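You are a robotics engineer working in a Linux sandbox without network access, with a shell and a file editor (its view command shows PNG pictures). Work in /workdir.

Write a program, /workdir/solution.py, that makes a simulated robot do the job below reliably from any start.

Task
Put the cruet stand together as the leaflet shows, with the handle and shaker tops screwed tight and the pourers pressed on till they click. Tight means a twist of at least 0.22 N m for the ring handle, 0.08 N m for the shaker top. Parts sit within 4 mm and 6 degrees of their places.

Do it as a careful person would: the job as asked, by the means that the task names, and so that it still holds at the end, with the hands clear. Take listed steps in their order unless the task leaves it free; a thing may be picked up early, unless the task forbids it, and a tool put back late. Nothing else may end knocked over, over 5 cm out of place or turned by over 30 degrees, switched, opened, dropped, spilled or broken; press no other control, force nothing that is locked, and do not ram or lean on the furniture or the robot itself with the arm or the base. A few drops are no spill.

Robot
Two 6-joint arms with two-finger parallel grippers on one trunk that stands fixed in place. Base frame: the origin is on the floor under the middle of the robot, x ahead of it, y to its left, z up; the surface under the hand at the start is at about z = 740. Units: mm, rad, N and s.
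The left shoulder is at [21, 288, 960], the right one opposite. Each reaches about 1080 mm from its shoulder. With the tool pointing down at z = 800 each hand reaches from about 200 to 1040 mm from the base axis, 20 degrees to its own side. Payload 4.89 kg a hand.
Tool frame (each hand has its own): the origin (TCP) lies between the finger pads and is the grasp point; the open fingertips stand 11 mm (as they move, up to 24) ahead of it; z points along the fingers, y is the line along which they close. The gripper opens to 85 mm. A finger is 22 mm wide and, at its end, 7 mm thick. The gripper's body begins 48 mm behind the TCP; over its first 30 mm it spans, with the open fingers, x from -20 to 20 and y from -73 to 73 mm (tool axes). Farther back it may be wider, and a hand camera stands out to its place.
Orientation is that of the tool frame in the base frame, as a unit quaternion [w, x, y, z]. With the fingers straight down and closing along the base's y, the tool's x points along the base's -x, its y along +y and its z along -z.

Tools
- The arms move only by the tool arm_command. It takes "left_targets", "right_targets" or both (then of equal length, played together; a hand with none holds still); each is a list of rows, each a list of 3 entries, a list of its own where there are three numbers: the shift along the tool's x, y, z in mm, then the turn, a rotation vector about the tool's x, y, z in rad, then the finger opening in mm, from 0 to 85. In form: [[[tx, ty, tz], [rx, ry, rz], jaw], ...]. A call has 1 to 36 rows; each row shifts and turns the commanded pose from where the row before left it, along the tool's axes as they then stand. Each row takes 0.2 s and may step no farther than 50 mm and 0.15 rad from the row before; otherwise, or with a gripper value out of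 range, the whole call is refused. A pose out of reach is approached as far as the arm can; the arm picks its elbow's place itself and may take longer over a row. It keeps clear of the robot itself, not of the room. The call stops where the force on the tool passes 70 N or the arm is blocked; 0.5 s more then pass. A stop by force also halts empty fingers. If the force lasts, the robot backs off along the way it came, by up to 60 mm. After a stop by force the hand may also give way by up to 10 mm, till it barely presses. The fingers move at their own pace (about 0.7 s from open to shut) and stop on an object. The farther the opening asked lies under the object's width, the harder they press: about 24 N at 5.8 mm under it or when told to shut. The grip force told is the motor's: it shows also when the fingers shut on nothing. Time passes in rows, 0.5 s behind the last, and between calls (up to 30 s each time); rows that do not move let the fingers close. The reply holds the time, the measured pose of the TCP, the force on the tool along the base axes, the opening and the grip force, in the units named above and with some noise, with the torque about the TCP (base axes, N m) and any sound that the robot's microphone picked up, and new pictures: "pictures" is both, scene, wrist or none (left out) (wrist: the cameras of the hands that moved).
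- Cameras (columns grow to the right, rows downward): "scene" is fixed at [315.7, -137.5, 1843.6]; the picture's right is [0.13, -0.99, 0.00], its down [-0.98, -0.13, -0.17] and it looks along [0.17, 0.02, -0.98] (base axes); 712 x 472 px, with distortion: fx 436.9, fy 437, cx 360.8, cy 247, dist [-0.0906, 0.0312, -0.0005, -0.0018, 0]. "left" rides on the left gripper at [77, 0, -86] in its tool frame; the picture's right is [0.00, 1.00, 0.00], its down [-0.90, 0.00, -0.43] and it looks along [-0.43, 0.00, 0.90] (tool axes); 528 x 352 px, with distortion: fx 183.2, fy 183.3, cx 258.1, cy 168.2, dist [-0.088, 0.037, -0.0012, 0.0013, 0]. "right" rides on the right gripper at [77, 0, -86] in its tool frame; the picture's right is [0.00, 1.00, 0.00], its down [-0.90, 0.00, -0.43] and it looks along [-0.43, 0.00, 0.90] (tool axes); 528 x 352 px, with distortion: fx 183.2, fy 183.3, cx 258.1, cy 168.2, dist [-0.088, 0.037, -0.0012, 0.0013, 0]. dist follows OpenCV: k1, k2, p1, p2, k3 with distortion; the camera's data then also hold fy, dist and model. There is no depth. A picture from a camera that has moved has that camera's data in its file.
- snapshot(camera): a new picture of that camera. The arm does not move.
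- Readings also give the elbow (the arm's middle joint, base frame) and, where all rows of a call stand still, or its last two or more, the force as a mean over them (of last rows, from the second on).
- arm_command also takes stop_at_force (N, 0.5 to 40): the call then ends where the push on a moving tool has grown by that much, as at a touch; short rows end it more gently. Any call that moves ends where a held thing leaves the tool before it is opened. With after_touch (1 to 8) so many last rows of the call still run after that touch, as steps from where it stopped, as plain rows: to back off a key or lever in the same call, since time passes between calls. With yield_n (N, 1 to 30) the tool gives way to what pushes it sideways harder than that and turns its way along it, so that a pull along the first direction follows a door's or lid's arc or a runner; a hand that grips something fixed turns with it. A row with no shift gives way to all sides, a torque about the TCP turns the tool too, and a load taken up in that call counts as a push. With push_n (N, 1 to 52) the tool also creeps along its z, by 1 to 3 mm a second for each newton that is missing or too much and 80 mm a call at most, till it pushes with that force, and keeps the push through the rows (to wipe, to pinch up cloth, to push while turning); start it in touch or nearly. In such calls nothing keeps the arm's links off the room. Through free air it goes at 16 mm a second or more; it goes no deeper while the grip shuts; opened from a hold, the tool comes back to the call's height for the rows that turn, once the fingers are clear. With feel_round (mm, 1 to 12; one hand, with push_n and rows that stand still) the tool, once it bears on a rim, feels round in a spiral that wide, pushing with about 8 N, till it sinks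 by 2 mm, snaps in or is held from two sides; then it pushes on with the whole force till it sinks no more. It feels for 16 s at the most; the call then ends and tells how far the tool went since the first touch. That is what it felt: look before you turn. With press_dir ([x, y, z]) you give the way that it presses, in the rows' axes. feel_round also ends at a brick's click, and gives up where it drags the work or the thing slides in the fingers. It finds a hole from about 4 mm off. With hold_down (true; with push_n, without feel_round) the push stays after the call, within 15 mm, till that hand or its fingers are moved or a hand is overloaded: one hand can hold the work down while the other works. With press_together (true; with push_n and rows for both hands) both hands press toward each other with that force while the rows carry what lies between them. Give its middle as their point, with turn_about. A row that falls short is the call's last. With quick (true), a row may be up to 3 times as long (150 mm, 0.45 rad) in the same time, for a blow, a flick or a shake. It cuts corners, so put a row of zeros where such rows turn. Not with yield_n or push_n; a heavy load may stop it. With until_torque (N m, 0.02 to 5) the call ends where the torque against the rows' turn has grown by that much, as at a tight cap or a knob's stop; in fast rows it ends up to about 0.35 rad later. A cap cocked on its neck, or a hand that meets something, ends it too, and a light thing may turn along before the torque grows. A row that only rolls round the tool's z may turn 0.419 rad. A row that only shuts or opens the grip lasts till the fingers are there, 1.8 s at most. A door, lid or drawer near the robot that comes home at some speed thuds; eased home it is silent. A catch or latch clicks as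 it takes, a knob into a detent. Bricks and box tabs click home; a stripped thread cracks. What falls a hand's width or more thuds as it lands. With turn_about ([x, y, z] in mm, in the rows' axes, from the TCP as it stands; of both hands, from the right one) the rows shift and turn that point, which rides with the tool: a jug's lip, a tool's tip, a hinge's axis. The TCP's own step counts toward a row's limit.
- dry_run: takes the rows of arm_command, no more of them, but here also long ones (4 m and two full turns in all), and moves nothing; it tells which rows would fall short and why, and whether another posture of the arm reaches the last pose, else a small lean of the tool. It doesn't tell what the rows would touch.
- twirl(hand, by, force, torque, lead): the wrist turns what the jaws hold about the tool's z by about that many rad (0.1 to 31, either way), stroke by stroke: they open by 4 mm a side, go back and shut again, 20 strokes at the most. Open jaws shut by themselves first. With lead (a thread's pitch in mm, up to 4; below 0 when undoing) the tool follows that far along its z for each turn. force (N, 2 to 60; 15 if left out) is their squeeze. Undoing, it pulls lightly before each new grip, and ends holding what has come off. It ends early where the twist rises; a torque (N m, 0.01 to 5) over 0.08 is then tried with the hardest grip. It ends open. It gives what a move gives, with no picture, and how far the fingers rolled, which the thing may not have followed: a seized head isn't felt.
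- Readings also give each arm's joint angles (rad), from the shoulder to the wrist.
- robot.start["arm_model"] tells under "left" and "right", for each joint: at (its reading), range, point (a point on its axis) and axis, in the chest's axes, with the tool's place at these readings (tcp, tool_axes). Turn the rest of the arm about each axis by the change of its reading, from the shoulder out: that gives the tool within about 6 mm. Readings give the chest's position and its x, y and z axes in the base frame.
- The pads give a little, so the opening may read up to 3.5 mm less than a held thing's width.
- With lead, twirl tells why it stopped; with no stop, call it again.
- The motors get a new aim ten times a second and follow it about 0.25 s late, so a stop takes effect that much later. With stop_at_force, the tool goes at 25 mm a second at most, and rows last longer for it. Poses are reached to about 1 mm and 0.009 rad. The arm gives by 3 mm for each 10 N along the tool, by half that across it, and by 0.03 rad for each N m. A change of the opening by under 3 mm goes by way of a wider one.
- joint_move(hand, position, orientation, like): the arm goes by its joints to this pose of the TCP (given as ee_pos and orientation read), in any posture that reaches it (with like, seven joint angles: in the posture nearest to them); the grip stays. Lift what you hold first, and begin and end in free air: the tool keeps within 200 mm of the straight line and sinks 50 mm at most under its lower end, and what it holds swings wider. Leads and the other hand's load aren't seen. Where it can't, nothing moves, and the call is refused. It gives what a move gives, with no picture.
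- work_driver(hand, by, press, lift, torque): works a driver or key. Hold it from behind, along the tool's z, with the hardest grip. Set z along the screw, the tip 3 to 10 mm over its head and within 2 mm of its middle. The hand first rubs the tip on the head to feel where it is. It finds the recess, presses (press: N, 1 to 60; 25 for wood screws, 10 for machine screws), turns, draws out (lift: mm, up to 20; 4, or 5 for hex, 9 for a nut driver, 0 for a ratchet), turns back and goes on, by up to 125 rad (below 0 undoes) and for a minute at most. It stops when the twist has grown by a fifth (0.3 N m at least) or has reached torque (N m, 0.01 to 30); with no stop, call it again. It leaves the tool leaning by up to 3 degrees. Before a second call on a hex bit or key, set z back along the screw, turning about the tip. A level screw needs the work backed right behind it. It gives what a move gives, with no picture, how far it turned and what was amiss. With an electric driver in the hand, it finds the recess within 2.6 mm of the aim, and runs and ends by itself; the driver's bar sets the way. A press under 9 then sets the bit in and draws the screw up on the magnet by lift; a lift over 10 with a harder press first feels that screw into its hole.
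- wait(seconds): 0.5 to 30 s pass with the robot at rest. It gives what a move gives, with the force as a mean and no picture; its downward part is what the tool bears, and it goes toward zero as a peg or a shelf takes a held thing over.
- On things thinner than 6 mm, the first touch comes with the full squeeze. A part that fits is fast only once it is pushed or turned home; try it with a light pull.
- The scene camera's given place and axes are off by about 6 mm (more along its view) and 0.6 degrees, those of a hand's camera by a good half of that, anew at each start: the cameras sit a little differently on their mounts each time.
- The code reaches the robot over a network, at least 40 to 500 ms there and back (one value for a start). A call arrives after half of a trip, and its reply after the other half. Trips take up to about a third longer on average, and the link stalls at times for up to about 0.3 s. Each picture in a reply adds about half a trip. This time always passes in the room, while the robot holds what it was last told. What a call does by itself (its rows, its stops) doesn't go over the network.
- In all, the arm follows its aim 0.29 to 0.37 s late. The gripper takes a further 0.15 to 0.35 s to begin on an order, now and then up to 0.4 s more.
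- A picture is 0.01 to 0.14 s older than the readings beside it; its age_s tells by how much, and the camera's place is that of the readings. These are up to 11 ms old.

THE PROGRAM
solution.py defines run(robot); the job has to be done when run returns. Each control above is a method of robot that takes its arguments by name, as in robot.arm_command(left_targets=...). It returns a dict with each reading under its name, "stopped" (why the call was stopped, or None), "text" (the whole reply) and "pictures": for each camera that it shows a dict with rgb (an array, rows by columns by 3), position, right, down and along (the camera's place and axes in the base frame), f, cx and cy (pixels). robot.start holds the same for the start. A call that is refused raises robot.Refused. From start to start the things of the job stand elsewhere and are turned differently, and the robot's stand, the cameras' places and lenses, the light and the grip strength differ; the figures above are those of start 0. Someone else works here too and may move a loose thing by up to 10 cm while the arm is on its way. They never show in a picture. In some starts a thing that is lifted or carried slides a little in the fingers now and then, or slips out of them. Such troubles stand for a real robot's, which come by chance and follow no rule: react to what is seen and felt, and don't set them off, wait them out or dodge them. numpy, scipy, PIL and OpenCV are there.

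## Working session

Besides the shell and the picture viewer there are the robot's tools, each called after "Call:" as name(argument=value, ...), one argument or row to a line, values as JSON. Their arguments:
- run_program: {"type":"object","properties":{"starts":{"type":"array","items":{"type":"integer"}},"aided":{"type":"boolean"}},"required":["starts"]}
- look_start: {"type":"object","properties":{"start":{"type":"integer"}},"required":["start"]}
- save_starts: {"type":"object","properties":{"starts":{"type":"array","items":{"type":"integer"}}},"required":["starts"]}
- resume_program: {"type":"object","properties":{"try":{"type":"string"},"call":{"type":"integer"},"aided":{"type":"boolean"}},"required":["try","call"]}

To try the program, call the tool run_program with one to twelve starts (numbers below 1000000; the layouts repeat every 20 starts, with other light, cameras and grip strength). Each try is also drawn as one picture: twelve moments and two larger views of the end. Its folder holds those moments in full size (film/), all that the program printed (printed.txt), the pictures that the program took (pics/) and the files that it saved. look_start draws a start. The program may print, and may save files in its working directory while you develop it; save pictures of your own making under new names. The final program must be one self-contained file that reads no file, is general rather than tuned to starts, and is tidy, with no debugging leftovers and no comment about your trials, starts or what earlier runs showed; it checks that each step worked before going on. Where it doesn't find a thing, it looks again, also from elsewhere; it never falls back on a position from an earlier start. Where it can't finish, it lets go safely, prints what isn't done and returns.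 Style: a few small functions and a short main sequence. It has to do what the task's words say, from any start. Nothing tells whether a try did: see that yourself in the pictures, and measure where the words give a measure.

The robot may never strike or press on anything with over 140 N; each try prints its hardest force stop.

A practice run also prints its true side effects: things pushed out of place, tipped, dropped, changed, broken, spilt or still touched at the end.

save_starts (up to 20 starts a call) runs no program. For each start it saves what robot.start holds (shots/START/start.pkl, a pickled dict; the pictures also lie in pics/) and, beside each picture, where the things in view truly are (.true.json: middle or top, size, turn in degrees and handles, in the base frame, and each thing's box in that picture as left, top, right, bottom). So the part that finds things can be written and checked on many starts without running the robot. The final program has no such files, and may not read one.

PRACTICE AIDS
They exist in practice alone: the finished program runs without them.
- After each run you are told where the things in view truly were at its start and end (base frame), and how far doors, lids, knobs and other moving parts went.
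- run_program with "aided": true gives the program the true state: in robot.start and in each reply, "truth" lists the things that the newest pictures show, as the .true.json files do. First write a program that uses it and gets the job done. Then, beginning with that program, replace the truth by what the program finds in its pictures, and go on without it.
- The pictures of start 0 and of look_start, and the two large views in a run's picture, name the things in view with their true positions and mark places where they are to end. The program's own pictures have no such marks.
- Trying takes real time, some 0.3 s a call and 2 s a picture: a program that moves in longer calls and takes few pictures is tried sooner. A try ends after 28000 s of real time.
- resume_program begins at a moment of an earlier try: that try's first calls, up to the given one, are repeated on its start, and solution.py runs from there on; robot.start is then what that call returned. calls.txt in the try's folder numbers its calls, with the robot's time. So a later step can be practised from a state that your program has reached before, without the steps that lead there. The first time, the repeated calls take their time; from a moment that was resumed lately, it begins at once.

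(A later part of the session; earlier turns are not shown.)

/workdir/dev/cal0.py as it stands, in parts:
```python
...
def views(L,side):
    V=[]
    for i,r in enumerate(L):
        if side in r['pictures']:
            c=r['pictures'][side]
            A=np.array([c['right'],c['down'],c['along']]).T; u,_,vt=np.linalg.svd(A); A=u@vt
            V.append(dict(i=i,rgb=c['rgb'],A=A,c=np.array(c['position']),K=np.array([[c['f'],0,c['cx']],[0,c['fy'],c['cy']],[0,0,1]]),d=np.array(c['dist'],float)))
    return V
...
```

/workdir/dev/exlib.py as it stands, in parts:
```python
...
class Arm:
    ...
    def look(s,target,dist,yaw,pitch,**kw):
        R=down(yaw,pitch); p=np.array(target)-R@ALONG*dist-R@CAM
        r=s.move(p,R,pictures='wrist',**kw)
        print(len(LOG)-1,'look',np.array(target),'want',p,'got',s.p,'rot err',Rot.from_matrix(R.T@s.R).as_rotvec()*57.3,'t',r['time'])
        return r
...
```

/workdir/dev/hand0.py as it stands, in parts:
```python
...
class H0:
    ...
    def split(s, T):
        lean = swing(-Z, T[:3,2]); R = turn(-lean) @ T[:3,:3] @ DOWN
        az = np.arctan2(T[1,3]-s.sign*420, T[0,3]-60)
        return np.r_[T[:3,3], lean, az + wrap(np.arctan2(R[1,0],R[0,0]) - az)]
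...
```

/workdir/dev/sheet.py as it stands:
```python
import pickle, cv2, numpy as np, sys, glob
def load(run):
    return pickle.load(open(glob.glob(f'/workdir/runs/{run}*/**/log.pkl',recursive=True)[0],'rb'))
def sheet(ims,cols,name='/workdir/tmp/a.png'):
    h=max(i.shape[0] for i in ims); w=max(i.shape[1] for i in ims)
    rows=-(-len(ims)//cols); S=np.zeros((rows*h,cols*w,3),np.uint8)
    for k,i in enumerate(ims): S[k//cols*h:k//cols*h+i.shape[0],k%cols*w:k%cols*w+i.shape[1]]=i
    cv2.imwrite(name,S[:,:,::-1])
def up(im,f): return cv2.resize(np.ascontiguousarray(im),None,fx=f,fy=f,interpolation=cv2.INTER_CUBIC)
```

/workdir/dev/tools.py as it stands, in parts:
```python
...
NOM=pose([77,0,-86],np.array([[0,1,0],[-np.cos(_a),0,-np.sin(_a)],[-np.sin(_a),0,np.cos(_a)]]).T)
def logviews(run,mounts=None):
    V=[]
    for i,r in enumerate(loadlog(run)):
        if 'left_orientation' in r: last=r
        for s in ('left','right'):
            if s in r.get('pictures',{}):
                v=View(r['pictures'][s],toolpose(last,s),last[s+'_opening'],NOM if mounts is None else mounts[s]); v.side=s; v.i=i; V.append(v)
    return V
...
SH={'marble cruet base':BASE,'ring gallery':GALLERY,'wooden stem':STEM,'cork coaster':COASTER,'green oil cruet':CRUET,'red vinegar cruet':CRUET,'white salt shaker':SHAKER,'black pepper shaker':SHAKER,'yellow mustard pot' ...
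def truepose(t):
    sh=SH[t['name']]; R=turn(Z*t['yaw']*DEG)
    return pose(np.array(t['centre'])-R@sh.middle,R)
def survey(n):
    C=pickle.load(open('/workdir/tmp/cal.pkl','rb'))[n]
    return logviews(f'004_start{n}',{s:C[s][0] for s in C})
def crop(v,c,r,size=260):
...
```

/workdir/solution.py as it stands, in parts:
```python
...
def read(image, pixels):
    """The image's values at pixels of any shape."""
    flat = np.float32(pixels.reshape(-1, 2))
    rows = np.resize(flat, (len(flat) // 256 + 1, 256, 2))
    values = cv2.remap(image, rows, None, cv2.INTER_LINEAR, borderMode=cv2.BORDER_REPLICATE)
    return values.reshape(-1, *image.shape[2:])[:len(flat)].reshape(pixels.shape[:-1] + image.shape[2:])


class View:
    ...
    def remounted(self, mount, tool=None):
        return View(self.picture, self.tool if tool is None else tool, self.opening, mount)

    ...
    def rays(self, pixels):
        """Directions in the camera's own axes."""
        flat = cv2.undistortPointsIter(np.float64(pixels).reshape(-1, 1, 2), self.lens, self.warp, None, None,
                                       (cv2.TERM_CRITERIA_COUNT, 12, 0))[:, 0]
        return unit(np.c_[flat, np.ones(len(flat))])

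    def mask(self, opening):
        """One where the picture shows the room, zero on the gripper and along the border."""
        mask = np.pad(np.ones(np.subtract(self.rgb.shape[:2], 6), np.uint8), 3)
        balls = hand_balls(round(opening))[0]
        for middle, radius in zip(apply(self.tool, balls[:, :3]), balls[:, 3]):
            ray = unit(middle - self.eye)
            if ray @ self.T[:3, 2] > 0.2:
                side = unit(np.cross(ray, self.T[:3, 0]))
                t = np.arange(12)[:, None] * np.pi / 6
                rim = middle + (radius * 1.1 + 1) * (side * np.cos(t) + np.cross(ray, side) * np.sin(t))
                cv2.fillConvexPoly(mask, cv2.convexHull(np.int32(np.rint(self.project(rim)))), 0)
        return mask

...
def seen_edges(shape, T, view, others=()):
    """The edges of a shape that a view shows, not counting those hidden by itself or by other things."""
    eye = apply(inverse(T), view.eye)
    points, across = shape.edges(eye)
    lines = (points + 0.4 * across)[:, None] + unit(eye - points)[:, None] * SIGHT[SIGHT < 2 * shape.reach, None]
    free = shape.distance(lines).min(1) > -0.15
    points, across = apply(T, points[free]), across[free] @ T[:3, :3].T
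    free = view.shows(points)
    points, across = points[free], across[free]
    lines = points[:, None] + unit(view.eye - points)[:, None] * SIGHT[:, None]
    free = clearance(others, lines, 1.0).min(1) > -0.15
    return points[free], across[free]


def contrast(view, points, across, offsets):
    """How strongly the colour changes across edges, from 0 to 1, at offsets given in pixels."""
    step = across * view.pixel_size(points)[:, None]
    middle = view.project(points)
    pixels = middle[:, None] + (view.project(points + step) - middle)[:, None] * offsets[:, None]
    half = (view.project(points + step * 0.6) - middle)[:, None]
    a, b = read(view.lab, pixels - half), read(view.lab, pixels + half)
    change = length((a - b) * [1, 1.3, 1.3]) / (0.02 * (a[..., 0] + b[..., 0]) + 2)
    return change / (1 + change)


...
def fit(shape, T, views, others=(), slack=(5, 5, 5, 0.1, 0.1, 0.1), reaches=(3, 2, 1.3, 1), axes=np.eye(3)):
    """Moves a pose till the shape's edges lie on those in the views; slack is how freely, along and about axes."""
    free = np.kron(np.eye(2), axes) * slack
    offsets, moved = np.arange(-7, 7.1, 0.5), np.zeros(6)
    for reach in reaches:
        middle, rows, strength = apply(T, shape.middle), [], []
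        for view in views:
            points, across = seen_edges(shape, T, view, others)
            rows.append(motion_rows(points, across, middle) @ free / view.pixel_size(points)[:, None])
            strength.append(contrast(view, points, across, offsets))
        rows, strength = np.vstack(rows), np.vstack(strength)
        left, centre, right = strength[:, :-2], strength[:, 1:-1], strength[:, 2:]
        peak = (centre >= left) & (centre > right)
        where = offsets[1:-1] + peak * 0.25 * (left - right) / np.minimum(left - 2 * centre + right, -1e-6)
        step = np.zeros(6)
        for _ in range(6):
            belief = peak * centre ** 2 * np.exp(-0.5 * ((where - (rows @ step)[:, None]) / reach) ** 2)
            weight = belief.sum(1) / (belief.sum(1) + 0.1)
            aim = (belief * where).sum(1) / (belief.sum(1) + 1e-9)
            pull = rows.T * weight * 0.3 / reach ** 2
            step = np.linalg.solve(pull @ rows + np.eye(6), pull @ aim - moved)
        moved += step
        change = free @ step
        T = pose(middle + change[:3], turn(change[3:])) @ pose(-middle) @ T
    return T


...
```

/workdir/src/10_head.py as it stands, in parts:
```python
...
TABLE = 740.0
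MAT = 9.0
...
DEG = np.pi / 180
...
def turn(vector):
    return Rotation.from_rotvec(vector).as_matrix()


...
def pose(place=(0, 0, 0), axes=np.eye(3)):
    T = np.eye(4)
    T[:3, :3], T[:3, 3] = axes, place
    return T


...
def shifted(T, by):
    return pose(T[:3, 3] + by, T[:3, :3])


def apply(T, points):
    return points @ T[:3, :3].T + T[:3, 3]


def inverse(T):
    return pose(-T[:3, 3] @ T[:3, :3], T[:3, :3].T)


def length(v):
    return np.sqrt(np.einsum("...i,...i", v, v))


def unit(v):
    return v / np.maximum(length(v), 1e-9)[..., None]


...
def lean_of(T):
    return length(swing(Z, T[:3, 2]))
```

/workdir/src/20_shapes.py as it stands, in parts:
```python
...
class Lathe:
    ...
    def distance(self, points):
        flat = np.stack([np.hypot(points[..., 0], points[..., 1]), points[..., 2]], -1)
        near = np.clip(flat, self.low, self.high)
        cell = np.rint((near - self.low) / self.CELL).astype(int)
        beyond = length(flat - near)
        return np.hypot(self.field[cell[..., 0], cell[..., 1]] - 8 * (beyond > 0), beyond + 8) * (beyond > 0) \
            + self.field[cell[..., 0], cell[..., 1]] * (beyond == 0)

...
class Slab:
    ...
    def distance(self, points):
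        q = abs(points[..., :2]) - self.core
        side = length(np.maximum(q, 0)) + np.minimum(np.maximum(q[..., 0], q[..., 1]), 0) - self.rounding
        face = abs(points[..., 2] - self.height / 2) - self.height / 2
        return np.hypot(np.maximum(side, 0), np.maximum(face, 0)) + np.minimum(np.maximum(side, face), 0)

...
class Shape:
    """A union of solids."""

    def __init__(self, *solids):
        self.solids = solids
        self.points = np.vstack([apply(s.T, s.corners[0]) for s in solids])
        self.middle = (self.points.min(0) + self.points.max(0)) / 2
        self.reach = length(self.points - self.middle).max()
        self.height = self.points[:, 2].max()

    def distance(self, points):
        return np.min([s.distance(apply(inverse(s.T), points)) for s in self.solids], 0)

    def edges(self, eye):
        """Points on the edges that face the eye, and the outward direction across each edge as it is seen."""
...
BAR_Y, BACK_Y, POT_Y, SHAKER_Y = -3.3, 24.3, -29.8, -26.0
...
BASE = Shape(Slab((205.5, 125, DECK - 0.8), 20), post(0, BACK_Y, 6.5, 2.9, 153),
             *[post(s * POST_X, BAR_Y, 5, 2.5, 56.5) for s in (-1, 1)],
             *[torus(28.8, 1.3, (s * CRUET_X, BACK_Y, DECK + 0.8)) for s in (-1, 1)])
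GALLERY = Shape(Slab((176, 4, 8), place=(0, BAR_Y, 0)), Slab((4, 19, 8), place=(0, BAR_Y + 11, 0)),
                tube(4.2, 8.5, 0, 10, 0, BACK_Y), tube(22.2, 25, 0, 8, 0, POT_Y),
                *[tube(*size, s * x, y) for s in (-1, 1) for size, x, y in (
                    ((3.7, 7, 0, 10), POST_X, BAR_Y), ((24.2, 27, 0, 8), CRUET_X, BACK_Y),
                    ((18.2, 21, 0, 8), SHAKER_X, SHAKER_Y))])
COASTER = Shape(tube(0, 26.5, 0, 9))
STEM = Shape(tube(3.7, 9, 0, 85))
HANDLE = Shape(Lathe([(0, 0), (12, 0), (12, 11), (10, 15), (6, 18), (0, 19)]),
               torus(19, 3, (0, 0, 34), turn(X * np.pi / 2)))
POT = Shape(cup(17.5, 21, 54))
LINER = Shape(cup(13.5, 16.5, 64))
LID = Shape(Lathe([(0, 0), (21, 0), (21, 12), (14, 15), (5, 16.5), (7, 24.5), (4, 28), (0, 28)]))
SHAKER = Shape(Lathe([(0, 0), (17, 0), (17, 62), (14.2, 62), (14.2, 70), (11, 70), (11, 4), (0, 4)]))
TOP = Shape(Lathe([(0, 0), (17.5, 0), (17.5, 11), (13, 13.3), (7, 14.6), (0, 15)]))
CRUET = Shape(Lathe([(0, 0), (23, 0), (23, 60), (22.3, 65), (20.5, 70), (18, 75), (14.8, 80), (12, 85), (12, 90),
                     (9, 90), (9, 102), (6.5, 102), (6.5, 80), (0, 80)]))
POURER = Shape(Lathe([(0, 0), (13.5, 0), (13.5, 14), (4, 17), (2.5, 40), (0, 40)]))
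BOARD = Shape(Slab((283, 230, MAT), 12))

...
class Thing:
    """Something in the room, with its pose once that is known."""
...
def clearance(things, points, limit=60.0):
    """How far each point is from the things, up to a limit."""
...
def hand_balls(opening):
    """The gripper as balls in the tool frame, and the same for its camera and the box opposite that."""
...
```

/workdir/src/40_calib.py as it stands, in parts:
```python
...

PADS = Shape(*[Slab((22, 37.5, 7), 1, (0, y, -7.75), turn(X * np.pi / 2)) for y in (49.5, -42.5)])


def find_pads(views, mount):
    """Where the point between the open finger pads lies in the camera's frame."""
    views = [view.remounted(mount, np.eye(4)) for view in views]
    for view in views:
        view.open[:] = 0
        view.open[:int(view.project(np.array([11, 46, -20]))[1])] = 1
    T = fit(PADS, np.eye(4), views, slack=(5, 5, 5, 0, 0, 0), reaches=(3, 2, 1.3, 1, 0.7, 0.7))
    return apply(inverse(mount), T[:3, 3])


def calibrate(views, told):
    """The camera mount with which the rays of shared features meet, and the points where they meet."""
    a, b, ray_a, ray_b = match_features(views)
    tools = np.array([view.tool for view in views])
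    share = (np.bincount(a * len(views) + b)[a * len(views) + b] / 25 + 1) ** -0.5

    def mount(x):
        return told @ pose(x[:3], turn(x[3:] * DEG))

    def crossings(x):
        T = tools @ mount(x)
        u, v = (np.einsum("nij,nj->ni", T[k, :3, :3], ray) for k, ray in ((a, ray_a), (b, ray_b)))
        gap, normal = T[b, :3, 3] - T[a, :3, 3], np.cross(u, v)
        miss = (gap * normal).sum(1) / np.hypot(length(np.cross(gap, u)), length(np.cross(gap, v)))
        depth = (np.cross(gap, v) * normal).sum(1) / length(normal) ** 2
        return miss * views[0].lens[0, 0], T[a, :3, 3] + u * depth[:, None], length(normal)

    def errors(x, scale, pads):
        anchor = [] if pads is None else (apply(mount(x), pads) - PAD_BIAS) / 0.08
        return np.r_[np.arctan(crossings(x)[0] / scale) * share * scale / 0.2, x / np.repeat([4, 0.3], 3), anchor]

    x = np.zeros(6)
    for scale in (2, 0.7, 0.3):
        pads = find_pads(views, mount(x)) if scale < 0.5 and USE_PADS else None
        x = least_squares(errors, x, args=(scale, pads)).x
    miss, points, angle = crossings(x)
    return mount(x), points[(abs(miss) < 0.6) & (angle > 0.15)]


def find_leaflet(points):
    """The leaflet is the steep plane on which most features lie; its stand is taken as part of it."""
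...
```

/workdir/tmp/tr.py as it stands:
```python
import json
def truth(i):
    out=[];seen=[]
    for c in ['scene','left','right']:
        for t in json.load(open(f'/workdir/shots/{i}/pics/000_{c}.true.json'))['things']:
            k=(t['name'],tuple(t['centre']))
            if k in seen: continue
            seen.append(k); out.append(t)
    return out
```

```bash
cd /workdir; sed -i 's/BOARD = Shape(Slab((283, 230, MAT), 12))/BOARD = Shape(Slab((280, 230, MAT), 15))/' src/20_shapes.py
cat > src/30_views.py <<'E'


# ------------------------------------------------------------------------------------------- pictures

WOOD = np.array([186, 146, 96])
# Redness, yellowness and brightness of each colour once the table is scaled to WOOD, and how much they vary.
COLOURS = {
    "wood": ((0.22, 0.48, 4.9), (0.06, 0.13, 0.6)), "slate": ((0, 0.01, 4.8), (0.04, 0.05, 0.35)),
    "marble": ((0.04, 0.1, 5.4), (0.05, 0.07, 0.3)), "steel": ((0.04, 0.08, 5), (0.07, 0.12, 0.6)),
    "cork": ((0.26, 0.54, 5.1), (0.04, 0.06, 0.3)), "walnut": ((0.27, 0.56, 4.45), (0.08, 0.13, 0.35)),
    "white": ((0.07, 0.12, 5.2), (0.06, 0.1, 0.35)), "black": ((0.08, 0.12, 3.7), (0.13, 0.25, 0.6)),
    "red": ((0.8, 0.55, 4.45), (0.25, 0.25, 0.5)), "green": ((-0.25, 0.47, 4.5), (0.16, 0.22, 0.5)),
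    "yellow": ((0.25, 1.3, 4.8), (0.12, 0.45, 0.6)), "blue": ((0.05, -0.6, 4.2), (0.2, 0.45, 0.6))}


def read(image, pixels):
    """The image's values at pixels of any shape."""
    flat = np.float32(pixels.reshape(-1, 2))
    rows = np.resize(flat, (len(flat) // 256 + 1, 256, 2))
    values = cv2.remap(image, rows, None, cv2.INTER_LINEAR, borderMode=cv2.BORDER_REPLICATE)
    return values.reshape(-1, *image.shape[2:])[:len(flat)].reshape(pixels.shape[:-1] + image.shape[2:])


def blur(image, sigma):
    return cv2.GaussianBlur(image, (0, 0), sigma)


def likeness(tints, colour):
    """From 1 where a tint is that colour down to 0."""
    mean, spread = COLOURS[colour]
    return 1 / (1 + (length((tints - mean) / spread) / 1.5) ** 4)


def edge_field(lab):
    """Edge strength from 0 to 1 times the cosine and sine of twice the direction across the edge."""
    dx, dy = (cv2.Sobel(lab, -1, *order, scale=1 / 8) * np.float32([1, 1.3, 1.3]) for order in ((1, 0), (0, 1)))
    field = np.dstack([(dx * dx - dy * dy).sum(2), 2 * (dx * dy).sum(2)]) / (0.035 * lab[..., :1] + 1.5) ** 2
    return field / (1 + length(field))[..., None]


class View:
    """A picture from a hand camera, with the tool's pose, the camera's mount on it and its colour gains."""

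    def __init__(self, picture, tool, opening, mount, gain=1.0):
        self.picture, self.tool, self.opening = picture, tool, opening
        self.rgb, self.warp = picture["rgb"], np.array(picture["dist"], float)
        self.lens = np.array([[picture["f"], 0, picture["cx"]], [0, picture["fy"], picture["cy"]], [0, 0, 1]])
        self.lab = blur(cv2.cvtColor(np.float32(self.rgb / 255), cv2.COLOR_RGB2Lab), 0.6)
        red, green, blue = np.log(np.float32(self.rgb * gain + 12)).transpose(2, 0, 1)
        self.tint = np.dstack([red - green, (red + green) / 2 - blue, (red + green + blue) / 3])
        self.T = tool @ mount
        self.eye = self.T[:3, 3]
        self.open = self.mask(opening)
        self.field = edge_field(self.lab) * self.open[..., None]

    def project(self, points):
        p = (points - self.eye) @ self.T[:3, :3]
        x, y = (np.clip(p[..., i] / np.maximum(p[..., 2], 1e-3), -2.5, 2.5) for i in (0, 1))
        k1, k2, p1, p2 = self.warp[:4]
        r = x * x + y * y
        grow = 1 + r * (k1 + k2 * r)
        flat = np.stack([x * grow + 2 * p1 * x * y + p2 * (r + 2 * x * x),
                         y * grow + 2 * p2 * x * y + p1 * (r + 2 * y * y)], -1)
        return flat * self.lens.diagonal()[:2] + self.lens[:2, 2]

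    def rays(self, pixels):
        """Directions in the camera's own axes."""
        flat = cv2.undistortPointsIter(np.float64(pixels).reshape(-1, 1, 2), self.lens, self.warp, None, None,
                                       (cv2.TERM_CRITERIA_COUNT, 12, 0))[:, 0]
        return unit(np.c_[flat, np.ones(len(flat))])

    def cover(self, mask, points):
        """Clears the part of a mask that the points span."""
        points = points[unit(points - self.eye) @ self.T[:3, 2] > 0.1]
        if len(points):
            cv2.fillConvexPoly(mask, cv2.convexHull(np.int32(np.rint(self.project(points)))), 0)

    def mask(self, opening):
        """One where the picture shows the room, zero on the gripper and along the border."""
        mask = np.pad(np.ones(np.subtract(self.rgb.shape[:2], 6), np.uint8), 3)
        balls = hand_balls(round(opening))[0]
        t = np.arange(12)[:, None] * np.pi / 6
        for middle, radius in zip(apply(self.tool, balls[:, :3]), balls[:, 3]):
            ray = unit(middle - self.eye)
            side = unit(np.cross(ray, self.T[:3, 0]))
            if ray @ self.T[:3, 2] > 0.2:
                self.cover(mask, middle + (radius * 1.1 + 1) * (side * np.cos(t) + np.cross(ray, side) * np.sin(t)))
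        return mask

    def shows(self, points):
        return read(self.open, self.project(points)) > 0

    def pixel_size(self, points):
        return length(points - self.eye) / self.lens[0, 0]

    def edge_code(self, points, across):
        """What the edge field holds on a full-strength edge that runs through each point."""
        along = np.cross(across, unit(points - self.eye))
        x, y = unit(self.project(points + along) - self.project(points - along)).T
        return np.c_[y * y - x * x, -2 * x * y]


SIGHT = np.r_[1.5:20:1.5, 20:60:2.5, 60:150:4]


def seen_edges(shape, T, view, others=()):
    """The edges of a shape that a view shows, not counting those hidden by itself or by other things."""
    eye = apply(inverse(T), view.eye)
    points, across = shape.edges(eye)
    free = view.shows(apply(T, points))
    points, across = points[free], across[free]
    lines = (points + 0.4 * across)[:, None] + unit(eye - points)[:, None] * SIGHT[SIGHT < 2 * shape.reach, None]
    free = shape.distance(lines).min(1) > -0.15
    points, across = apply(T, points[free]), across[free] @ T[:3, :3].T
    lines = points[:, None] + unit(view.eye - points)[:, None] * SIGHT[1:, None]
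    free = clearance(others, lines, 1.0).min(1) > -0.15
    return points[free], across[free]


def contrast(view, points, across, offsets):
    """How strongly the colour changes across edges, from 0 to 1, at offsets given in pixels."""
    step = across * view.pixel_size(points)[:, None]
    middle = view.project(points)
    pixels = middle[:, None] + (view.project(points + step) - middle)[:, None] * offsets[:, None]
    half = (view.project(points + step * 0.6) - middle)[:, None]
    a, b = read(view.lab, pixels - half), read(view.lab, pixels + half)
    change = length((a - b) * [1, 1.3, 1.3]) / (0.02 * (a[..., 0] + b[..., 0]) + 2)
    return change / (1 + change)


def fit(shape, T, views, others=(), slack=(5, 5, 5, 0.1, 0.1, 0.1), reaches=(3, 2, 1.3, 1), axes=np.eye(3)):
    """Moves a pose till the shape's edges lie on those in the views; slack is how freely, along and about axes."""
    free = np.kron(np.eye(2), axes) * slack
    offsets, moved = np.arange(-7, 7.1, 0.5), np.zeros(6)
    for reach in reaches:
        middle, rows, strength = apply(T, shape.middle), [], []
        for view in views:
            points, across = seen_edges(shape, T, view, others)
            rows.append(np.c_[across, np.cross(points - middle, across)] @ free / view.pixel_size(points)[:, None])
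            strength.append(contrast(view, points, across, offsets))
        rows, strength = np.vstack(rows), np.vstack(strength)
        left, centre, right = strength[:, :-2], strength[:, 1:-1], strength[:, 2:]
        peak = (centre >= left) & (centre > right)
        where = offsets[1:-1] + peak * 0.25 * (left - right) / np.minimum(left - 2 * centre + right, -1e-6)
        step = np.zeros(6)
        for _ in range(6):
            belief = peak * centre ** 2 * np.exp(-0.5 * ((where - (rows @ step)[:, None]) / reach) ** 2)
            weight = belief.sum(1) / (belief.sum(1) + 0.1)
            aim = (belief * where).sum(1) / (belief.sum(1) + 1e-9)
            pull = rows.T * weight * 0.3 / reach ** 2
            step = np.linalg.solve(pull @ rows + np.eye(6), pull @ aim - moved)
        moved += step
        change = free @ step
        T = pose(middle + change[:3], turn(change[3:])) @ pose(-middle) @ T
    return T


def evidence(thing, T, views, others=(), fields=None):
    """How well the views bear out a thing's edges and colour at a pose, each from 0 to 1, and how many edges show."""
    edge, colour = [], []
    for view in views:
        points, across = seen_edges(thing.shape, T, view, others)
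        field = view.field if fields is None else fields[view]
        edge += list((read(field, view.project(points)) * view.edge_code(points, across)).sum(1))
        inner = points - across * 2.5 * view.pixel_size(points)[:, None]
        colour += list(likeness(read(view.tint, view.project(inner)), thing.colour))
    return sum(edge) / (len(edge) + 10), sum(colour) / (len(edge) + 10), len(edge)
E
python3 - <<'E'
s=open('/workdir/src/40_calib.py').read()
s=s.replace('''    views = [view.remounted(mount, np.eye(4)) for view in views]
''','''    views = [View(view.picture, np.eye(4), view.opening, mount) for view in views[:5]]
''')
s=s.replace('''        anchor = [] if pads is None else (apply(mount(x), pads) - PAD_BIAS) / 0.08
''','''        anchor = [] if pads is None else (apply(mount(x), pads)[1:] - PAD_MIDDLE) / 0.15
''').replace(" and USE_PADS","").replace('''

def find_pads''','''
PAD_MIDDLE = (0.17, -0.2)


def find_pads''').replace("for y in (49.5, -42.5)])\n\nPAD","for y in (49.5, -42.5)])\nPAD")
open('/workdir/src/40_calib.py','w').write(s)
E
cat > tmp/t3.py <<'E'
exec(open('/workdir/dev/tools.py').read())
D=[(n,s,[v for v in logviews(f'004_start{n}') if v.side==s]) for n in (0,2,3,9,14,18) for s in ('left','right')]
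S=[];C={}
for n,s,vs in D:
        M,p=calibrate(vs,NOM); vs=[View(v.picture,v.tool,v.opening,M) for v in vs]; C.setdefault(n,{})[s]=(M,p)
        pads=apply(M,find_pads(vs,M))
        E=[]
        for t in truth(n):
            if t['tilt'] or t['name'] in ('ring gallery',): continue
            sh=SH[t['name']]; T=truepose(t); c=apply(T,sh.middle)
            v2=sorted([v for v in vs if v.shows(c[None])[0] and length(v.eye-c)<400],key=lambda v:length(v.eye-c))[:4]
            if len(v2)>2: G=fit(sh,T,v2); E.append([*(apply(G,sh.middle)-t['centre'])[:2],G[2,3]-t['foot_top_z'][0]])
        low=p[abs(p[:,2]-745)<20][:,2]
        print(n,s,M[:3,3],'pads',pads,'obj',np.median(E,0),len(E))
        S.append([*pads,*np.median(E,0)])
print(np.mean(S,0),np.std(S,0)); pickle.dump(C,open('tmp/cal.pkl','wb'))
E
time python3 tmp/t3.py
```

```text
0 left [ 73.93  -1.46 -84.79] pads [ 3.26  0.15 -0.24] obj [-0.33  0.08 -2.6 ] 2
0 right [ 75.19  -0.1  -91.  ] pads [ 2.3   0.18 -0.13] obj [ 0.13  0.02 -1.07] 10
2 left [ 77.96   1.26 -91.94] pads [ 0.97  0.23 -0.18] obj [-0.01 -0.35 -1.19] 6
2 right [ 70.04   4.82 -80.06] pads [ 2.02  0.15 -0.4 ] obj [0.41 0.   0.06] 6
3 left [ 75.92   1.12 -79.32] pads [ 1.05 -0.06 -0.55] obj [ 0.18 -0.35 -1.16] 6
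3 right [ 78.56  -0.59 -89.54] pads [ 1.83  0.24 -0.29] obj [ 0.54  0.12 -0.63] 8
9 left [ 75.55   2.77 -82.35] pads [ 0.62  0.29 -0.04] obj [ 0.39 -0.14 -1.56] 4
9 right [ 78.01  -2.07 -90.05] pads [ 0.44  0.21 -0.18] obj [ 0.53  0.31 -0.38] 10
14 left [ 77.81  -0.25 -90.6 ] pads [ 0.83  0.07 -0.06] obj [ 0.25  0.25 -1.5 ] 7
14 right [ 78.19  -0.4  -85.07] pads [ 2.01  0.07 -0.29] obj [0.65 0.3  0.04] 7
18 left [ 78.51  -0.45 -85.15] pads [ 0.1   0.18 -0.44] obj [ 0.02 -0.38 -0.56] 5
18 right [ 76.19  -2.51 -83.93] pads [-0.45  0.16 -0.24] obj [-0.15  0.05 -0.55] 8
[ 1.25  0.16 -0.25  0.22 -0.01 -0.92] [1.01 0.09 0.15 0.29 0.24 0.72]
real	2m16.491s
user	2m17.098s
sys	0m5.312s
```

```bash
cd /workdir; sed -i 's/PAD_MIDDLE = (0.17, -0.2)/PAD_MIDDLE = (0.17, -0.7)/' src/40_calib.py
cat >> src/40_calib.py <<'E'


def floor_grid(low, high, step, z):
    return np.stack(np.meshgrid(*map(np.arange, low, high, [step] * 2), [z], indexing="ij"), -1)[:, :, 0]


def colour_gain(views):
    """The gains that bring the table, the yellower half of what lies below the camera, to its usual colour."""
    grid = floor_grid((300, -350), (950, 550), 10, TABLE)
    seen = np.vstack([read(view.rgb, view.project(grid))[view.shows(grid) & (length(grid - view.eye) < 500)]
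                      for view in views])
    yellow = (seen[:, 0] + 12.0) / (seen[:, 2] + 12.0)
    return WOOD / np.median(seen[yellow > np.median(yellow)], 0)


def floor_map(views, grid, image_of):
    """The mean over the views of some image of each, laid on a grid in the room; near views count most."""
    weights = [view.shows(grid) * (250 / length(grid - view.eye)) ** 3 for view in views]
    total = sum(weight * read(image_of(view), view.project(grid)) for view, weight in zip(views, weights))
    return total / (sum(weights) + 0.03)


def find_table(views):
    """The lowest and the highest x and y of the table top."""
    grid = floor_grid((150, -900), (1300, 1000), 5, TABLE)
    wood = floor_map(views, grid, lambda view: np.float32(likeness(view.tint, "wood"))) > 0.5
    x, y = grid[wood.sum(1) > 25, 0, 0], grid[0, wood.sum(0) > 25, 1]
    return np.array([[x.min(), y.min()], [x.max(), y.max()]])
E
cat > src/45_find.py <<'E'


# -------------------------------------------------------------------------------------- finding things

def nearest_views(views, point, count):
    useful = [view for view in views if view.shows(point[None])[0] and 110 < length(view.eye - point) < 650]
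    return sorted(useful, key=lambda view: length(view.eye - point))[:count]


def rests(shape, fallen):
    """Turns in which a shape may be at rest: standing, or else leaning or lying."""
    if fallen:
        return [turn(Z * heading) @ turn(X * lean * DEG) for lean in shape.falls
                for heading in np.linspace(0, 2 * np.pi, 8 if lean < 45 else 18 if lean < 180 else 1, endpoint=False)]
    return [turn(Z * heading * DEG) for heading in shape.headings]


def likely_spots(thing, views, fields, grid, allowed, count):
    """The places where a thing's colour and edges that belong to nothing else come together."""
    size = max(thing.shape.reach / 3, 8) / length(grid[1, 0] - grid[0, 0])
    colour = floor_map(views, grid, lambda view: np.float32(likeness(view.tint, thing.colour)))
    edges = floor_map(views, grid, lambda view: length(fields[view]))
    hope = blur(colour * allowed, size) * blur(edges * allowed, 1.5 * size) ** (thing.shape is not BOARD)
    peaks = (hope == cv2.dilate(hope, np.ones((7, 7)))) & allowed & (hope > 0)
    return grid[peaks][np.argsort(-hope[peaks])[:count]]


def scan(thing, turns, spot, views, fields):
    """Tries a thing in each turn at many places round a spot; gives the best pose of each turn, best first."""
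    shape, found = thing.shape, []
    step = np.clip(shape.reach / 15, 2.5, 6)
    soft = [blur(fields[view], step / 2.2) for view in views]
    shifts = np.vstack([floor_grid((-7 * step,) * 2, (7.1 * step,) * 2, step, z).reshape(-1, 3)
                        for z in ((0, MAT) if step < 4 else (MAT / 2,))])
    for axes in turns:
        T = pose([*(spot - axes @ shape.middle)[:2], TABLE - (shape.points @ axes[2]).min()], axes)
        score = 0
        for view, field in zip(views, soft):
            points, across = seen_edges(shape, T, view, most=70)
            if len(points):
                values = read(field, view.project(points + shifts[:, None])) * view.edge_code(points, across)
                score = score + values.sum((1, 2)) / (len(points) + 5)
        found.append((np.max(score), shifted(T, shifts[np.argmax(score)])))
    return [T for _, T in sorted(found, key=lambda pair: -pair[0])]


def merit(thing, T, views, others, fields=None):
    """About one where a thing is truly at a pose, well under that where it is not."""
    edge, colour, _ = evidence(thing, T, views, others, fields)
    return edge / thing.shape.sharpness * min(1.0, colour / 0.35) ** 0.5


def unexplained(views, things):
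    """Each view's edge field without the edges of these things."""
    fields = {}
    for view in views:
        keep = np.ones_like(view.open)
        for thing in things:
            if thing.colour is None:
                view.cover(keep, apply(thing.T, thing.shape.points))
            else:
                for pixel in np.int32(np.rint(view.project(seen_edges(thing.shape, thing.T, view)[0]))):
                    cv2.circle(keep, pixel, 2, 0, -1)
        fields[view] = view.field * keep[..., None]
    return fields


def search(thing, views, others, fields, area):
    """The best pose for a thing within an area of the table, and its merit."""
    grid = floor_grid(*area, 5, TABLE + 10)
    solid = [other for other in others if other.shape is not BOARD or thing.shape is BOARD]
    spots = likely_spots(thing, views, fields, grid, clearance(solid, grid, 10.0) > 0, 8)
    best = (0.0, None)
    for fallen, spot in product((False, True), spots):
        near = nearest_views(views, spot, 5)
        for T in scan(thing, rests(thing.shape, fallen), spot, near[:4], fields)[:2] if len(near) > 1 else []:
            T = fit(thing.shape, T, near, others, (6, 6, 4, 0.15, 0.15, 0.1), (3, 2, 2, 1.3, 1))
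            points = apply(T, thing.shape.points)
            if -8 < points[:, 2].min() - TABLE < 25 and np.mean(clearance(solid, points, 1.0) < -2) < 0.05:
                best = max(best, (merit(thing, T, near, others, fields), T), key=lambda pair: pair[0])
                if DEBUG: print('     ', fallen, spot[:2], apply(T, thing.shape.middle), '%.0f' % (lean_of(T) / DEG), np.array(evidence(thing, T, near, others, fields)))
        if best[0] > 0.8:
            break
    return best
E
python3 - <<'E'
s=open('/workdir/src/30_views.py').read()
s=s.replace('''def seen_edges(shape, T, view, others=()):''','''def seen_edges(shape, T, view, others=(), most=1500):''')
s=s.replace('''    free = view.shows(apply(T, points))
    points, across = points[free], across[free]
''','''    free = np.flatnonzero(view.shows(apply(T, points)))
    free = free[::len(free) // most + 1]
    points, across = points[free], across[free]
''')
open('/workdir/src/30_views.py','w').write(s)
s=open('/workdir/src/20_shapes.py').read()
s=s.replace('''    """A union of solids."""

    def __init__(self, *solids):
        self.solids = solids
''','''    """A union of solids, with the headings and leans (degrees) to try it in and how sharp its edges look."""

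    def __init__(self, *solids, headings=(0,), falls=(), sharpness=0.6):
        self.solids, self.headings, self.falls, self.sharpness = solids, headings, falls, sharpness
''')
s=s.replace("DECK + 0.8)) for s in (-1, 1)])","DECK + 0.8)) for s in (-1, 1)],\n             headings=range(0, 360, 10))")
s=s.replace("SHAKER_X, SHAKER_Y))])","SHAKER_X, SHAKER_Y))], headings=range(0, 360, 8))")
s=s.replace("26.5, 0, 9))","26.5, 0, 9), falls=(15,))").replace("9, 0, 85))","9, 0, 85), falls=(90,))")
s=s.replace("turn(X * np.pi / 2)))\nPOT","turn(X * np.pi / 2)), headings=range(0, 180, 20), falls=(102,))\nPOT")
s=s.replace("21, 54))","21, 54), falls=(22, 90))").replace("16.5, 64))","16.5, 64), falls=(22, 90))")
s=s.replace("(4, 28), (0, 28)]))","(4, 28), (0, 28)]),\n            falls=(20, 100, 135))")
s=s.replace("(11, 4), (0, 4)]))","(11, 4), (0, 4)]),\n               falls=(22, 90))")
s=s.replace("(0, 15)]))","(0, 15)]), falls=(20, 90, 180))").replace("(0, 80)]))","(0, 80)]), falls=(22, 90))").replace("(0, 40)]))","(0, 40)]), falls=(20, 90, 112))")
s=s.replace("MAT), 15))","MAT), 15), headings=range(0, 180, 5))")
open('/workdir/src/20_shapes.py','w').write(s)
s=open('/workdir/dev/tools.py').read()
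s=s.replace('''    return logviews(f'004_start{n}',{s:C[s][0] for s in C})''','''    V=logviews(f'004_start{n}',{s:C[s][0] for s in C}); G={s:colour_gain([v for v in V if v.side==s]) for s in C}; out=[]
    for v in V: w=View(v.picture,v.tool,v.opening,C[v.side][0],G[v.side]); w.side=v.side; out.append(w)
    return out''')
open('/workdir/dev/tools.py','w').write(s)
E
cat > tmp/f1.py <<'E'
exec(open('/workdir/dev/tools.py').read())
DEBUG=len(sys.argv)>2
N=[('base',BASE,'marble','marble cruet base'),('board',BOARD,'slate',''),('board',BOARD,'slate',''),('gallery',GALLERY,'steel','ring gallery'),('green',CRUET,'green','green oil cruet'),('red',CRUET,'red','red vinegar cruet'),
('pot',POT,'yellow','yellow mustard pot'),('liner',LINER,'blue','blue pot liner'),('salt',SHAKER,'white','white salt shaker'),('pepper',SHAKER,'black','black pepper shaker'),('lid',LID,'yellow','yellow pot lid'),
('gp',POURER,'green','green pourer'),('rp',POURER,'red','red pourer'),('stem',STEM,'walnut','wooden stem'),('handle',HANDLE,'steel','ring handle'),('top',TOP,'steel','shaker top'),('top',TOP,'steel','shaker top'),('coaster',COASTER,'cork','cork coaster'),('coaster',COASTER,'cork','cork coaster')]
for n in map(int,sys.argv[1].split(',')):
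    V=survey(n); C=pickle.load(open('tmp/cal.pkl','rb'))[n]
    leaf=find_leaflet(np.vstack([C[s][1] for s in C])); area=find_table(V); print('start',n,area.ravel(),leaf.T[:3,3])
    known=[leaf]; fields=unexplained(V,known)
    for name,sh,col,tn in N:
        t0=time.time(); th=Thing(name,sh,col); m,T=search(th,V,known,fields,area+[[15],[-15]])
        if T is None: print(name,'none'); continue
        th.T=T; tt=[t for t in truth(n) if t['name']==tn]; e=''
        if tt: t=min(tt,key=lambda t:length(th.middle-t['centre'])); e=(th.middle-t['centre'],round(lean_of(T)/DEG-t['tilt']))
        ev=evidence(th,T,nearest_views(V,th.middle,5),known,fields)
        print('%-8s %.2f e%.2f c%.2f %4.1fs'%(name,m,*ev[:2],time.time()-t0),*e, th.middle if not tt or length(e[0])>5 else '')
        known.append(th); f2=unexplained(V,[th]); fields={v:fields[v]*(length(f2[v])>0)[...,None] for v in V}
E
OMP_NUM_THREADS=1 python3 tmp/f1.py 0 > tmp/o0.txt & OMP_NUM_THREADS=1 python3 tmp/f1.py 2 > tmp/o2.txt; wait; paste tmp/o0.txt tmp/o2.txt | column -t -s$'\t'
```

```text
bash: column: command not found
```

```bash
cd /workdir; cat tmp/o0.txt tmp/o2.txt
```

```text
start 0 [ 250. -565. 1035.  625.] [834.58  38.91 740.  ]
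base     0.96 e0.58 c0.74  8.6s [ 0.2  -0.07 -0.45] 0 
board    1.23 e0.74 c0.80  2.5s [ 665.84 -250.44  742.75]
board    1.30 e0.78 c0.85  5.3s [671.66 248.48 742.09]
gallery  0.87 e0.52 c0.66 17.5s [-0.14  0.73 -1.67] 0 
green    1.01 e0.57 c0.75  1.5s [ 0.11  0.13 -1.33] 1 
red      1.13 e0.68 c0.67  1.5s [ 0.09 -0.63 -0.66] 1 
pot      1.40 e0.84 c0.63  1.5s [-0.36 -1.05 -2.01] 2 
liner    1.42 e0.85 c0.36  1.8s [ 0.53  0.23 -0.67] 0 
salt     1.04 e0.61 c0.68  1.5s [ 0.03 -0.43 -0.68] 0 
pepper   0.80 e0.48 c0.63 16.4s [ 0.4   0.04 -3.62] 1 
lid      0.95 e0.57 c0.78  1.4s [-0.03  0.04 -1.11] 3 
gp       1.13 e0.68 c0.64  1.4s [ 0.31  0.44 -1.56] 1 
rp       1.11 e0.66 c0.65  1.3s [-0.24 -0.21 -1.47] 1 
stem     0.44 e0.26 c0.36 10.1s [ 262.26 -664.85  -42.8 ] 88 [1033.26 -496.85  748.2 ]
handle   0.77 e0.46 c0.49 23.5s [ 0.47  1.03 -1.93] 2 
top      0.79 e0.52 c0.89 16.1s [ 0.44  0.39 -0.72] 6 
top      0.69 e0.42 c0.86 15.3s [ 161.85 -101.15   -0.82] 8 [ 692.85 -350.15  755.18]
coaster  0.84 e0.50 c0.90  1.3s [-0.99  0.56 -1.36] 1 
coaster  0.82 e0.49 c0.93  1.6s [-0.7   1.14 -1.41] 1 
start 2 [ 230. -515.  990.  675.] [786.5   60.95 740.  ]
base     0.97 e0.58 c0.79  9.1s [0.4  0.28 0.32] 0 
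board    1.25 e0.75 c0.81  3.4s [624.29 296.23 742.64]
board    1.30 e0.78 c0.83  5.6s [ 616.25 -200.46  743.18]
gallery  0.92 e0.55 c0.55 16.8s [0.1  0.5  0.93] -1 
green    1.17 e0.70 c0.59  1.6s [ 0.28  0.   -0.49] 0 
red      1.21 e0.72 c0.67  1.5s [0.15 0.2  0.36] 0 
pot      1.26 e0.75 c0.39  1.6s [ 0.63  0.74 -0.25] 1 
liner    1.15 e0.73 c0.40  1.4s [ 1.   -0.35  0.06] 2 
salt     0.86 e0.51 c0.77  9.0s [-0.37  0.81  1.36] 0 
pepper   1.18 e0.71 c0.46  1.3s [ 0.16 -0.01 -0.55] 0 
lid      1.13 e0.67 c0.89  1.4s [-0.17  0.19 -0.42] 4 
gp       1.28 e0.77 c0.63  1.2s [ 0.55 -0.25 -1.33] 0 
rp       1.04 e0.62 c0.60  1.2s [ 0.35  0.04 -0.61] 1 
stem     0.45 e0.27 c0.40 10.2s [ 171.32 -466.29  -44.77] 91 [ 893.32 -252.29  746.23]
handle   0.82 e0.52 c0.31  2.8s [-0.18 -0.25 -1.08] 2 
top      0.92 e0.55 c0.91  1.2s [-173.96    7.32    8.56] 2 [ 714.04 -271.68  755.56]
top      0.38 e0.18 c0.47 14.4s [-155.68  490.84    9.47] 170 [732.32 211.84 756.47]
coaster  1.50 e0.90 c0.90  1.4s [-0.36 -0.2  -0.41] 0 
coaster  0.94 e0.57 c0.89  1.4s [0.81 0.38 0.33] 0 
```

```bash
cd /workdir; python3 - <<'E'
s=open('/workdir/src/45_find.py').read()
a=s.index('def likely_spots'); b=s.index('def merit')
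s=s[:a]+'''def likely_spots(thing, views, fields, grid, allowed, heights):
    """The places where a thing's colour and edges that belong to nothing else come together, best first."""
    size = max(thing.shape.girth / 3, 6) / length(grid[1, 0] - grid[0, 0])
    colour = sum(floor_map(views, grid + Z * z, lambda view, pixels: likeness(read(view.tint, pixels), thing.colour))
                 for z in heights)
    edges = sum(floor_map(views, grid + Z * z, lambda view, pixels: length(read(fields[view], pixels)))
                for z in heights)
    hope = blur(colour * allowed, size) * blur(edges * allowed, 1.5 * size) ** (0 if thing.shape is BOARD else 2)
    peaks = (hope == cv2.dilate(hope, np.ones((7, 7)))) & allowed & (hope > 0)
    return grid[peaks][np.argsort(-hope[peaks])]


def scan(shape, turns, spot, views, fields):
    """Tries a shape in each turn at many places round a spot; gives the best score and pose of each turn."""
    step = np.clip(shape.girth / 15, 2.5, 6)
    soft = [blur(fields[view], step / 2.2) for view in views]
    shifts = np.vstack([floor_grid((-7 * step,) * 2, (7.1 * step,) * 2, step, z).reshape(-1, 3)
                        for z in ((0, MAT) if step < 4 else (MAT / 2,))])
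    for axes in turns:
        T = pose([*(spot - axes @ shape.middle)[:2], TABLE - (shape.points @ axes[2]).min()], axes)
        score = np.zeros(len(shifts))
        for view, field in zip(views, soft):
            points, across = seen_edges(shape, T, view, most=80)
            values = read(field, view.project(points + shifts[:, None])) * view.edge_code(points, across)
            score += values.sum((1, 2)) / (len(points) + 8) / max(len(views), 2.5)
        yield score.max(), shifted(T, shifts[score.argmax()])


'''+s[b:]
a=s.index('def search')
s=s[:a]+'''def search(thing, views, others, fields, area):
    """The best pose for a thing within an area of the table, and its merit."""
    shape, grid, best = thing.shape, floor_grid(*area, 5, TABLE), (0.0, None)
    solid = [other for other in others if other.shape is not BOARD or shape is BOARD]
    allowed = clearance(solid, grid + 12 * Z, 10.0) > 0
    for fallen in (False, True)[:1 + bool(shape.falls)]:
        turns, tried = rests(shape, fallen), []
        heights = [12] if fallen or shape.girth > 50 else np.arange(10, shape.height + 5, 25)
        spots = likely_spots(thing, views, fields, grid, allowed, heights)[:3 + 60 // (len(turns) + 2)]
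        for spot in spots:
            found = scan(shape, turns, spot, nearest_views(views, spot + 15 * Z, 4), fields)
            tried += sorted(found, key=lambda pair: -pair[0])[:3]
        for _, T in sorted(tried, key=lambda pair: -pair[0])[:5]:
            near = nearest_views(views, apply(T, shape.middle), 5)
            T = fit(shape, T, near, others, (6, 6, 4, 0.15, 0.15, 0.1), (3, 2, 2, 1.3, 1)) if near else T
            points = apply(T, shape.points)
            if -8 < points[:, 2].min() - TABLE < 25 and np.mean(clearance(solid, points, 1.0) < -2) < 0.05:
                best = max(best, (merit(thing, T, near, others, fields), T), key=lambda pair: pair[0])
                if DEBUG: print('     ', fallen, '%.2f'%_, apply(T, thing.shape.middle), '%.0f' % (lean_of(T) / DEG), np.array(evidence(thing, T, near, others, fields)))
            if best[0] > 0.85:
                return best
    return best
'''
open('/workdir/src/45_find.py','w').write(s)
s=open('/workdir/src/40_calib.py').read()
s=s.replace('''def floor_map(views, grid, image_of):
    """The mean over the views of some image of each, laid on a grid in the room; near views count most."""
    weights = [view.shows(grid) * (250 / length(grid - view.eye)) ** 3 for view in views]
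    total = sum(weight * read(image_of(view), view.project(grid)) for view, weight in zip(views, weights))
    return total / (sum(weights) + 0.03)
''','''def floor_map(views, grid, value):
    """The mean over the views of value(view, pixels) on a grid in the room; near views count most."""
    total, weights = 0, 0.03
    for view in views:
        pixels = view.project(grid)
        weight = read(view.open, pixels) * (250 / np.maximum(length(grid - view.eye), 200)) ** 3
        total, weights = total + weight * value(view, pixels), weights + weight
    return total / weights
''').replace('''lambda view: np.float32(likeness(view.tint, "wood"))) > 0.5''','''lambda view, pixels: likeness(read(view.tint, pixels), "wood")) > 0.5''')
open('/workdir/src/40_calib.py','w').write(s)
s=open('/workdir/src/20_shapes.py').read()
s=s.replace('''        self.height = self.points[:, 2].max()
''','''        self.height, self.girth = self.points[:, 2].max(), length(self.points[:, :2]).max()
''')
s=s.replace("headings=range(0, 360, 8))","headings=range(0, 360, 8), sharpness=0.53)").replace("falls=(15,))","falls=(15,), sharpness=0.53)").replace("falls=(102,))","falls=(102,), sharpness=0.5)").replace("falls=(20, 90, 180))","falls=(20, 90, 180), sharpness=0.5)").replace("headings=range(0, 180, 5))","headings=range(0, 180, 5), sharpness=0.72)")
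open('/workdir/src/20_shapes.py','w').write(s)
s=open('/workdir/src/30_views.py').read()
s=s.replace('''    rows = np.resize(flat, (len(flat) // 256 + 1, 256, 2))
''','''    rows = np.resize(flat, (len(flat) // 256 + 1, 256, 2))
''')
open('/workdir/src/30_views.py','w').write(s)
E
cat > tmp/par.sh <<'E'
#!/bin/bash
# par.sh script a b : two runs side by side
export OMP_NUM_THREADS=1 OPENBLAS_NUM_THREADS=1
python3 $1 $2 ${@:4} > tmp/oa.txt 2>&1 & python3 $1 $3 ${@:4} > tmp/ob.txt 2>&1; wait; cat tmp/oa.txt tmp/ob.txt
E
chmod +x tmp/par.sh
python3 - <<'E'
s=open('/workdir/tmp/f1.py').read()
s=s.replace("print('%-8s %.2f e%.2f c%.2f %4.1fs'%(name,m,*ev[:2],time.time()-t0),*e, th.middle if not tt or length(e[0])>5 else '')",
"print('%s %.2f/%.2f %.0fs'%(name,m,ev[1],time.time()-t0),end=' | ') if sh is BOARD or (tt and length(e[0])<4.5 and abs(e[1])<7) else print('\\n  !! %s %.2f e%.2f c%.2f'%(name,m,*ev[:2]),*e, th.middle,round(lean_of(T)/DEG))").replace("print('start',n","print('\\nstart',n")
open('/workdir/tmp/f1.py','w').write(s)
E
tmp/par.sh tmp/f1.py 0,3,14 2,9,18
```

```text
start 0 [ 250. -565. 1035.  625.] [834.58  38.91 740.  ]

  !! base 0.29 e0.17 c0.49 [-11.48 -97.84  -1.41] 4 [ 597.52 -103.84  814.59] 4
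board 1.09/0.85 6s | board 0.17/0.40 6s | gallery 0.83/0.60 46s | green 1.01/0.73 4s | 
  !! red 0.22 e0.19 c0.17 [ -31.3  -245.84  -35.72] 87 [ 545.7  -414.84  764.28] 87
pot 1.40/0.63 2s | liner 1.42/0.36 3s | salt 1.01/0.68 3s | pepper 0.83/0.63 13s | lid 0.93/0.78 2s | gp 1.13/0.64 2s | 
  !! rp 0.21 e0.21 c0.13 [211.53 575.43  -3.33] 15 [777.53 167.43 756.67] 15

  !! stem 0.51 e0.30 c0.55 [  40.78 -397.71  -34.63] 88 [ 811.78 -229.71  756.37] 88
handle 0.92/0.49 5s | top 1.23/0.89 2s | 
  !! top 1.08 e0.54 c0.85 [ 162.04 -101.33   -1.48] 5 [ 693.04 -350.33  754.52] 5
coaster 0.91/0.90 2s | coaster 0.93/0.93 2s | 
start 3 [ 230. -365.  990.  825.] [796.5  228.32 740.  ]
base 0.96/0.76 16s | board 0.97/0.78 6s | board 0.93/0.68 6s | gallery 0.79/0.46 45s | green 1.07/0.56 4s | red 1.08/0.76 3s | pot 1.24/0.73 3s | liner 1.23/0.46 4s | salt 0.87/0.80 4s | pepper 1.19/0.56 3s | lid 1.16/0.75 2s | gp 0.85/0.56 3s | rp 1.01/0.63 3s | stem 1.13/0.71 4s | handle 0.86/0.32 5s | top 1.62/0.86 2s | 
  !! top 1.56 e0.78 c0.79 [-24.67 -99.77  -0.83] 1 [ 378.33 -157.77  746.17] 1
coaster 1.10/0.87 2s | coaster 0.97/0.80 2s | 
start 14 [ 250. -365. 1040.  825.] [833.66 190.97 740.  ]
base 0.96/0.69 16s | board 1.11/0.87 6s | board 1.10/0.72 6s | gallery 0.92/0.69 28s | green 1.17/0.57 4s | red 1.06/0.71 4s | pot 1.24/0.68 3s | liner 1.43/0.62 3s | salt 1.04/0.59 3s | pepper 0.87/0.64 3s | lid 1.00/0.75 1s | gp 0.79/0.50 9s | rp 1.20/0.65 2s | stem 1.08/0.76 3s | handle 0.86/0.47 5s | top 1.57/0.78 2s | 
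  !! top 0.93 e0.46 c0.87 [ -85.51 -104.98    9.56] 2 [668.49  18.02 756.56] 2
coaster 1.06/0.89 2s | coaster 0.73/0.60 7s | 
start 2 [ 230. -515.  990.  675.] [786.5   60.95 740.  ]
base 0.97/0.79 15s | board 1.05/0.81 5s | board 1.09/0.83 7s | gallery 1.04/0.55 26s | green 1.17/0.59 3s | red 1.20/0.67 4s | pot 1.26/0.39 2s | liner 1.22/0.40 3s | salt 0.86/0.77 11s | pepper 1.18/0.46 3s | lid 1.12/0.89 2s | gp 1.28/0.63 2s | rp 1.04/0.60 2s | stem 1.12/0.60 4s | handle 0.98/0.31 5s | top 1.46/0.77 2s | 
  !! top 1.10 e0.55 c0.91 [-173.96    7.32    8.56] 2 [ 714.04 -271.68  755.56] 2
coaster 1.70/0.90 2s | coaster 1.07/0.89 2s | 
start 9 [ 225. -565.  990.  630.] [789.85   8.05 740.  ]
base 0.96/0.77 16s | board 1.14/0.86 5s | board 0.99/0.83 6s | gallery 1.03/0.55 27s | green 1.07/0.64 4s | red 1.11/0.83 12s | pot 1.43/0.50 3s | liner 1.25/0.60 9s | salt 1.16/0.57 4s | pepper 1.18/0.50 3s | lid 1.15/0.53 2s | gp 1.13/0.67 2s | rp 1.15/0.56 3s | stem 1.17/0.64 4s | handle 0.95/0.46 4s | top 1.49/0.76 2s | 
  !! top 0.94 e0.47 c0.46 [331.66 151.18   0.41] 1 [ 885.66 -272.82  747.41] 1
coaster 1.06/0.93 3s | coaster 1.08/0.91 2s | 
start 18 [ 350. -415. 1140.  775.] [936.98 147.77 740.  ]
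base 1.03/0.70 13s | board 1.14/0.64 6s | board 1.00/0.71 6s | gallery 0.88/0.40 23s | green 0.90/0.71 3s | red 0.93/0.75 4s | pot 1.30/0.62 3s | liner 1.35/0.41 4s | salt 0.58/0.79 12s | pepper 1.07/0.78 4s | lid 1.09/0.56 2s | gp 1.18/0.58 2s | rp 1.24/0.67 2s | stem 0.97/0.84 3s | handle 1.16/0.41 10s | 
  !! top 1.08 e0.54 c0.87 [-152.35  -13.3    -4.91] 10 [ 611.65 -140.3   751.09] 10
top 1.14/0.88 2s | coaster 0.94/0.84 3s | coaster 1.05/0.74 3s | 
```

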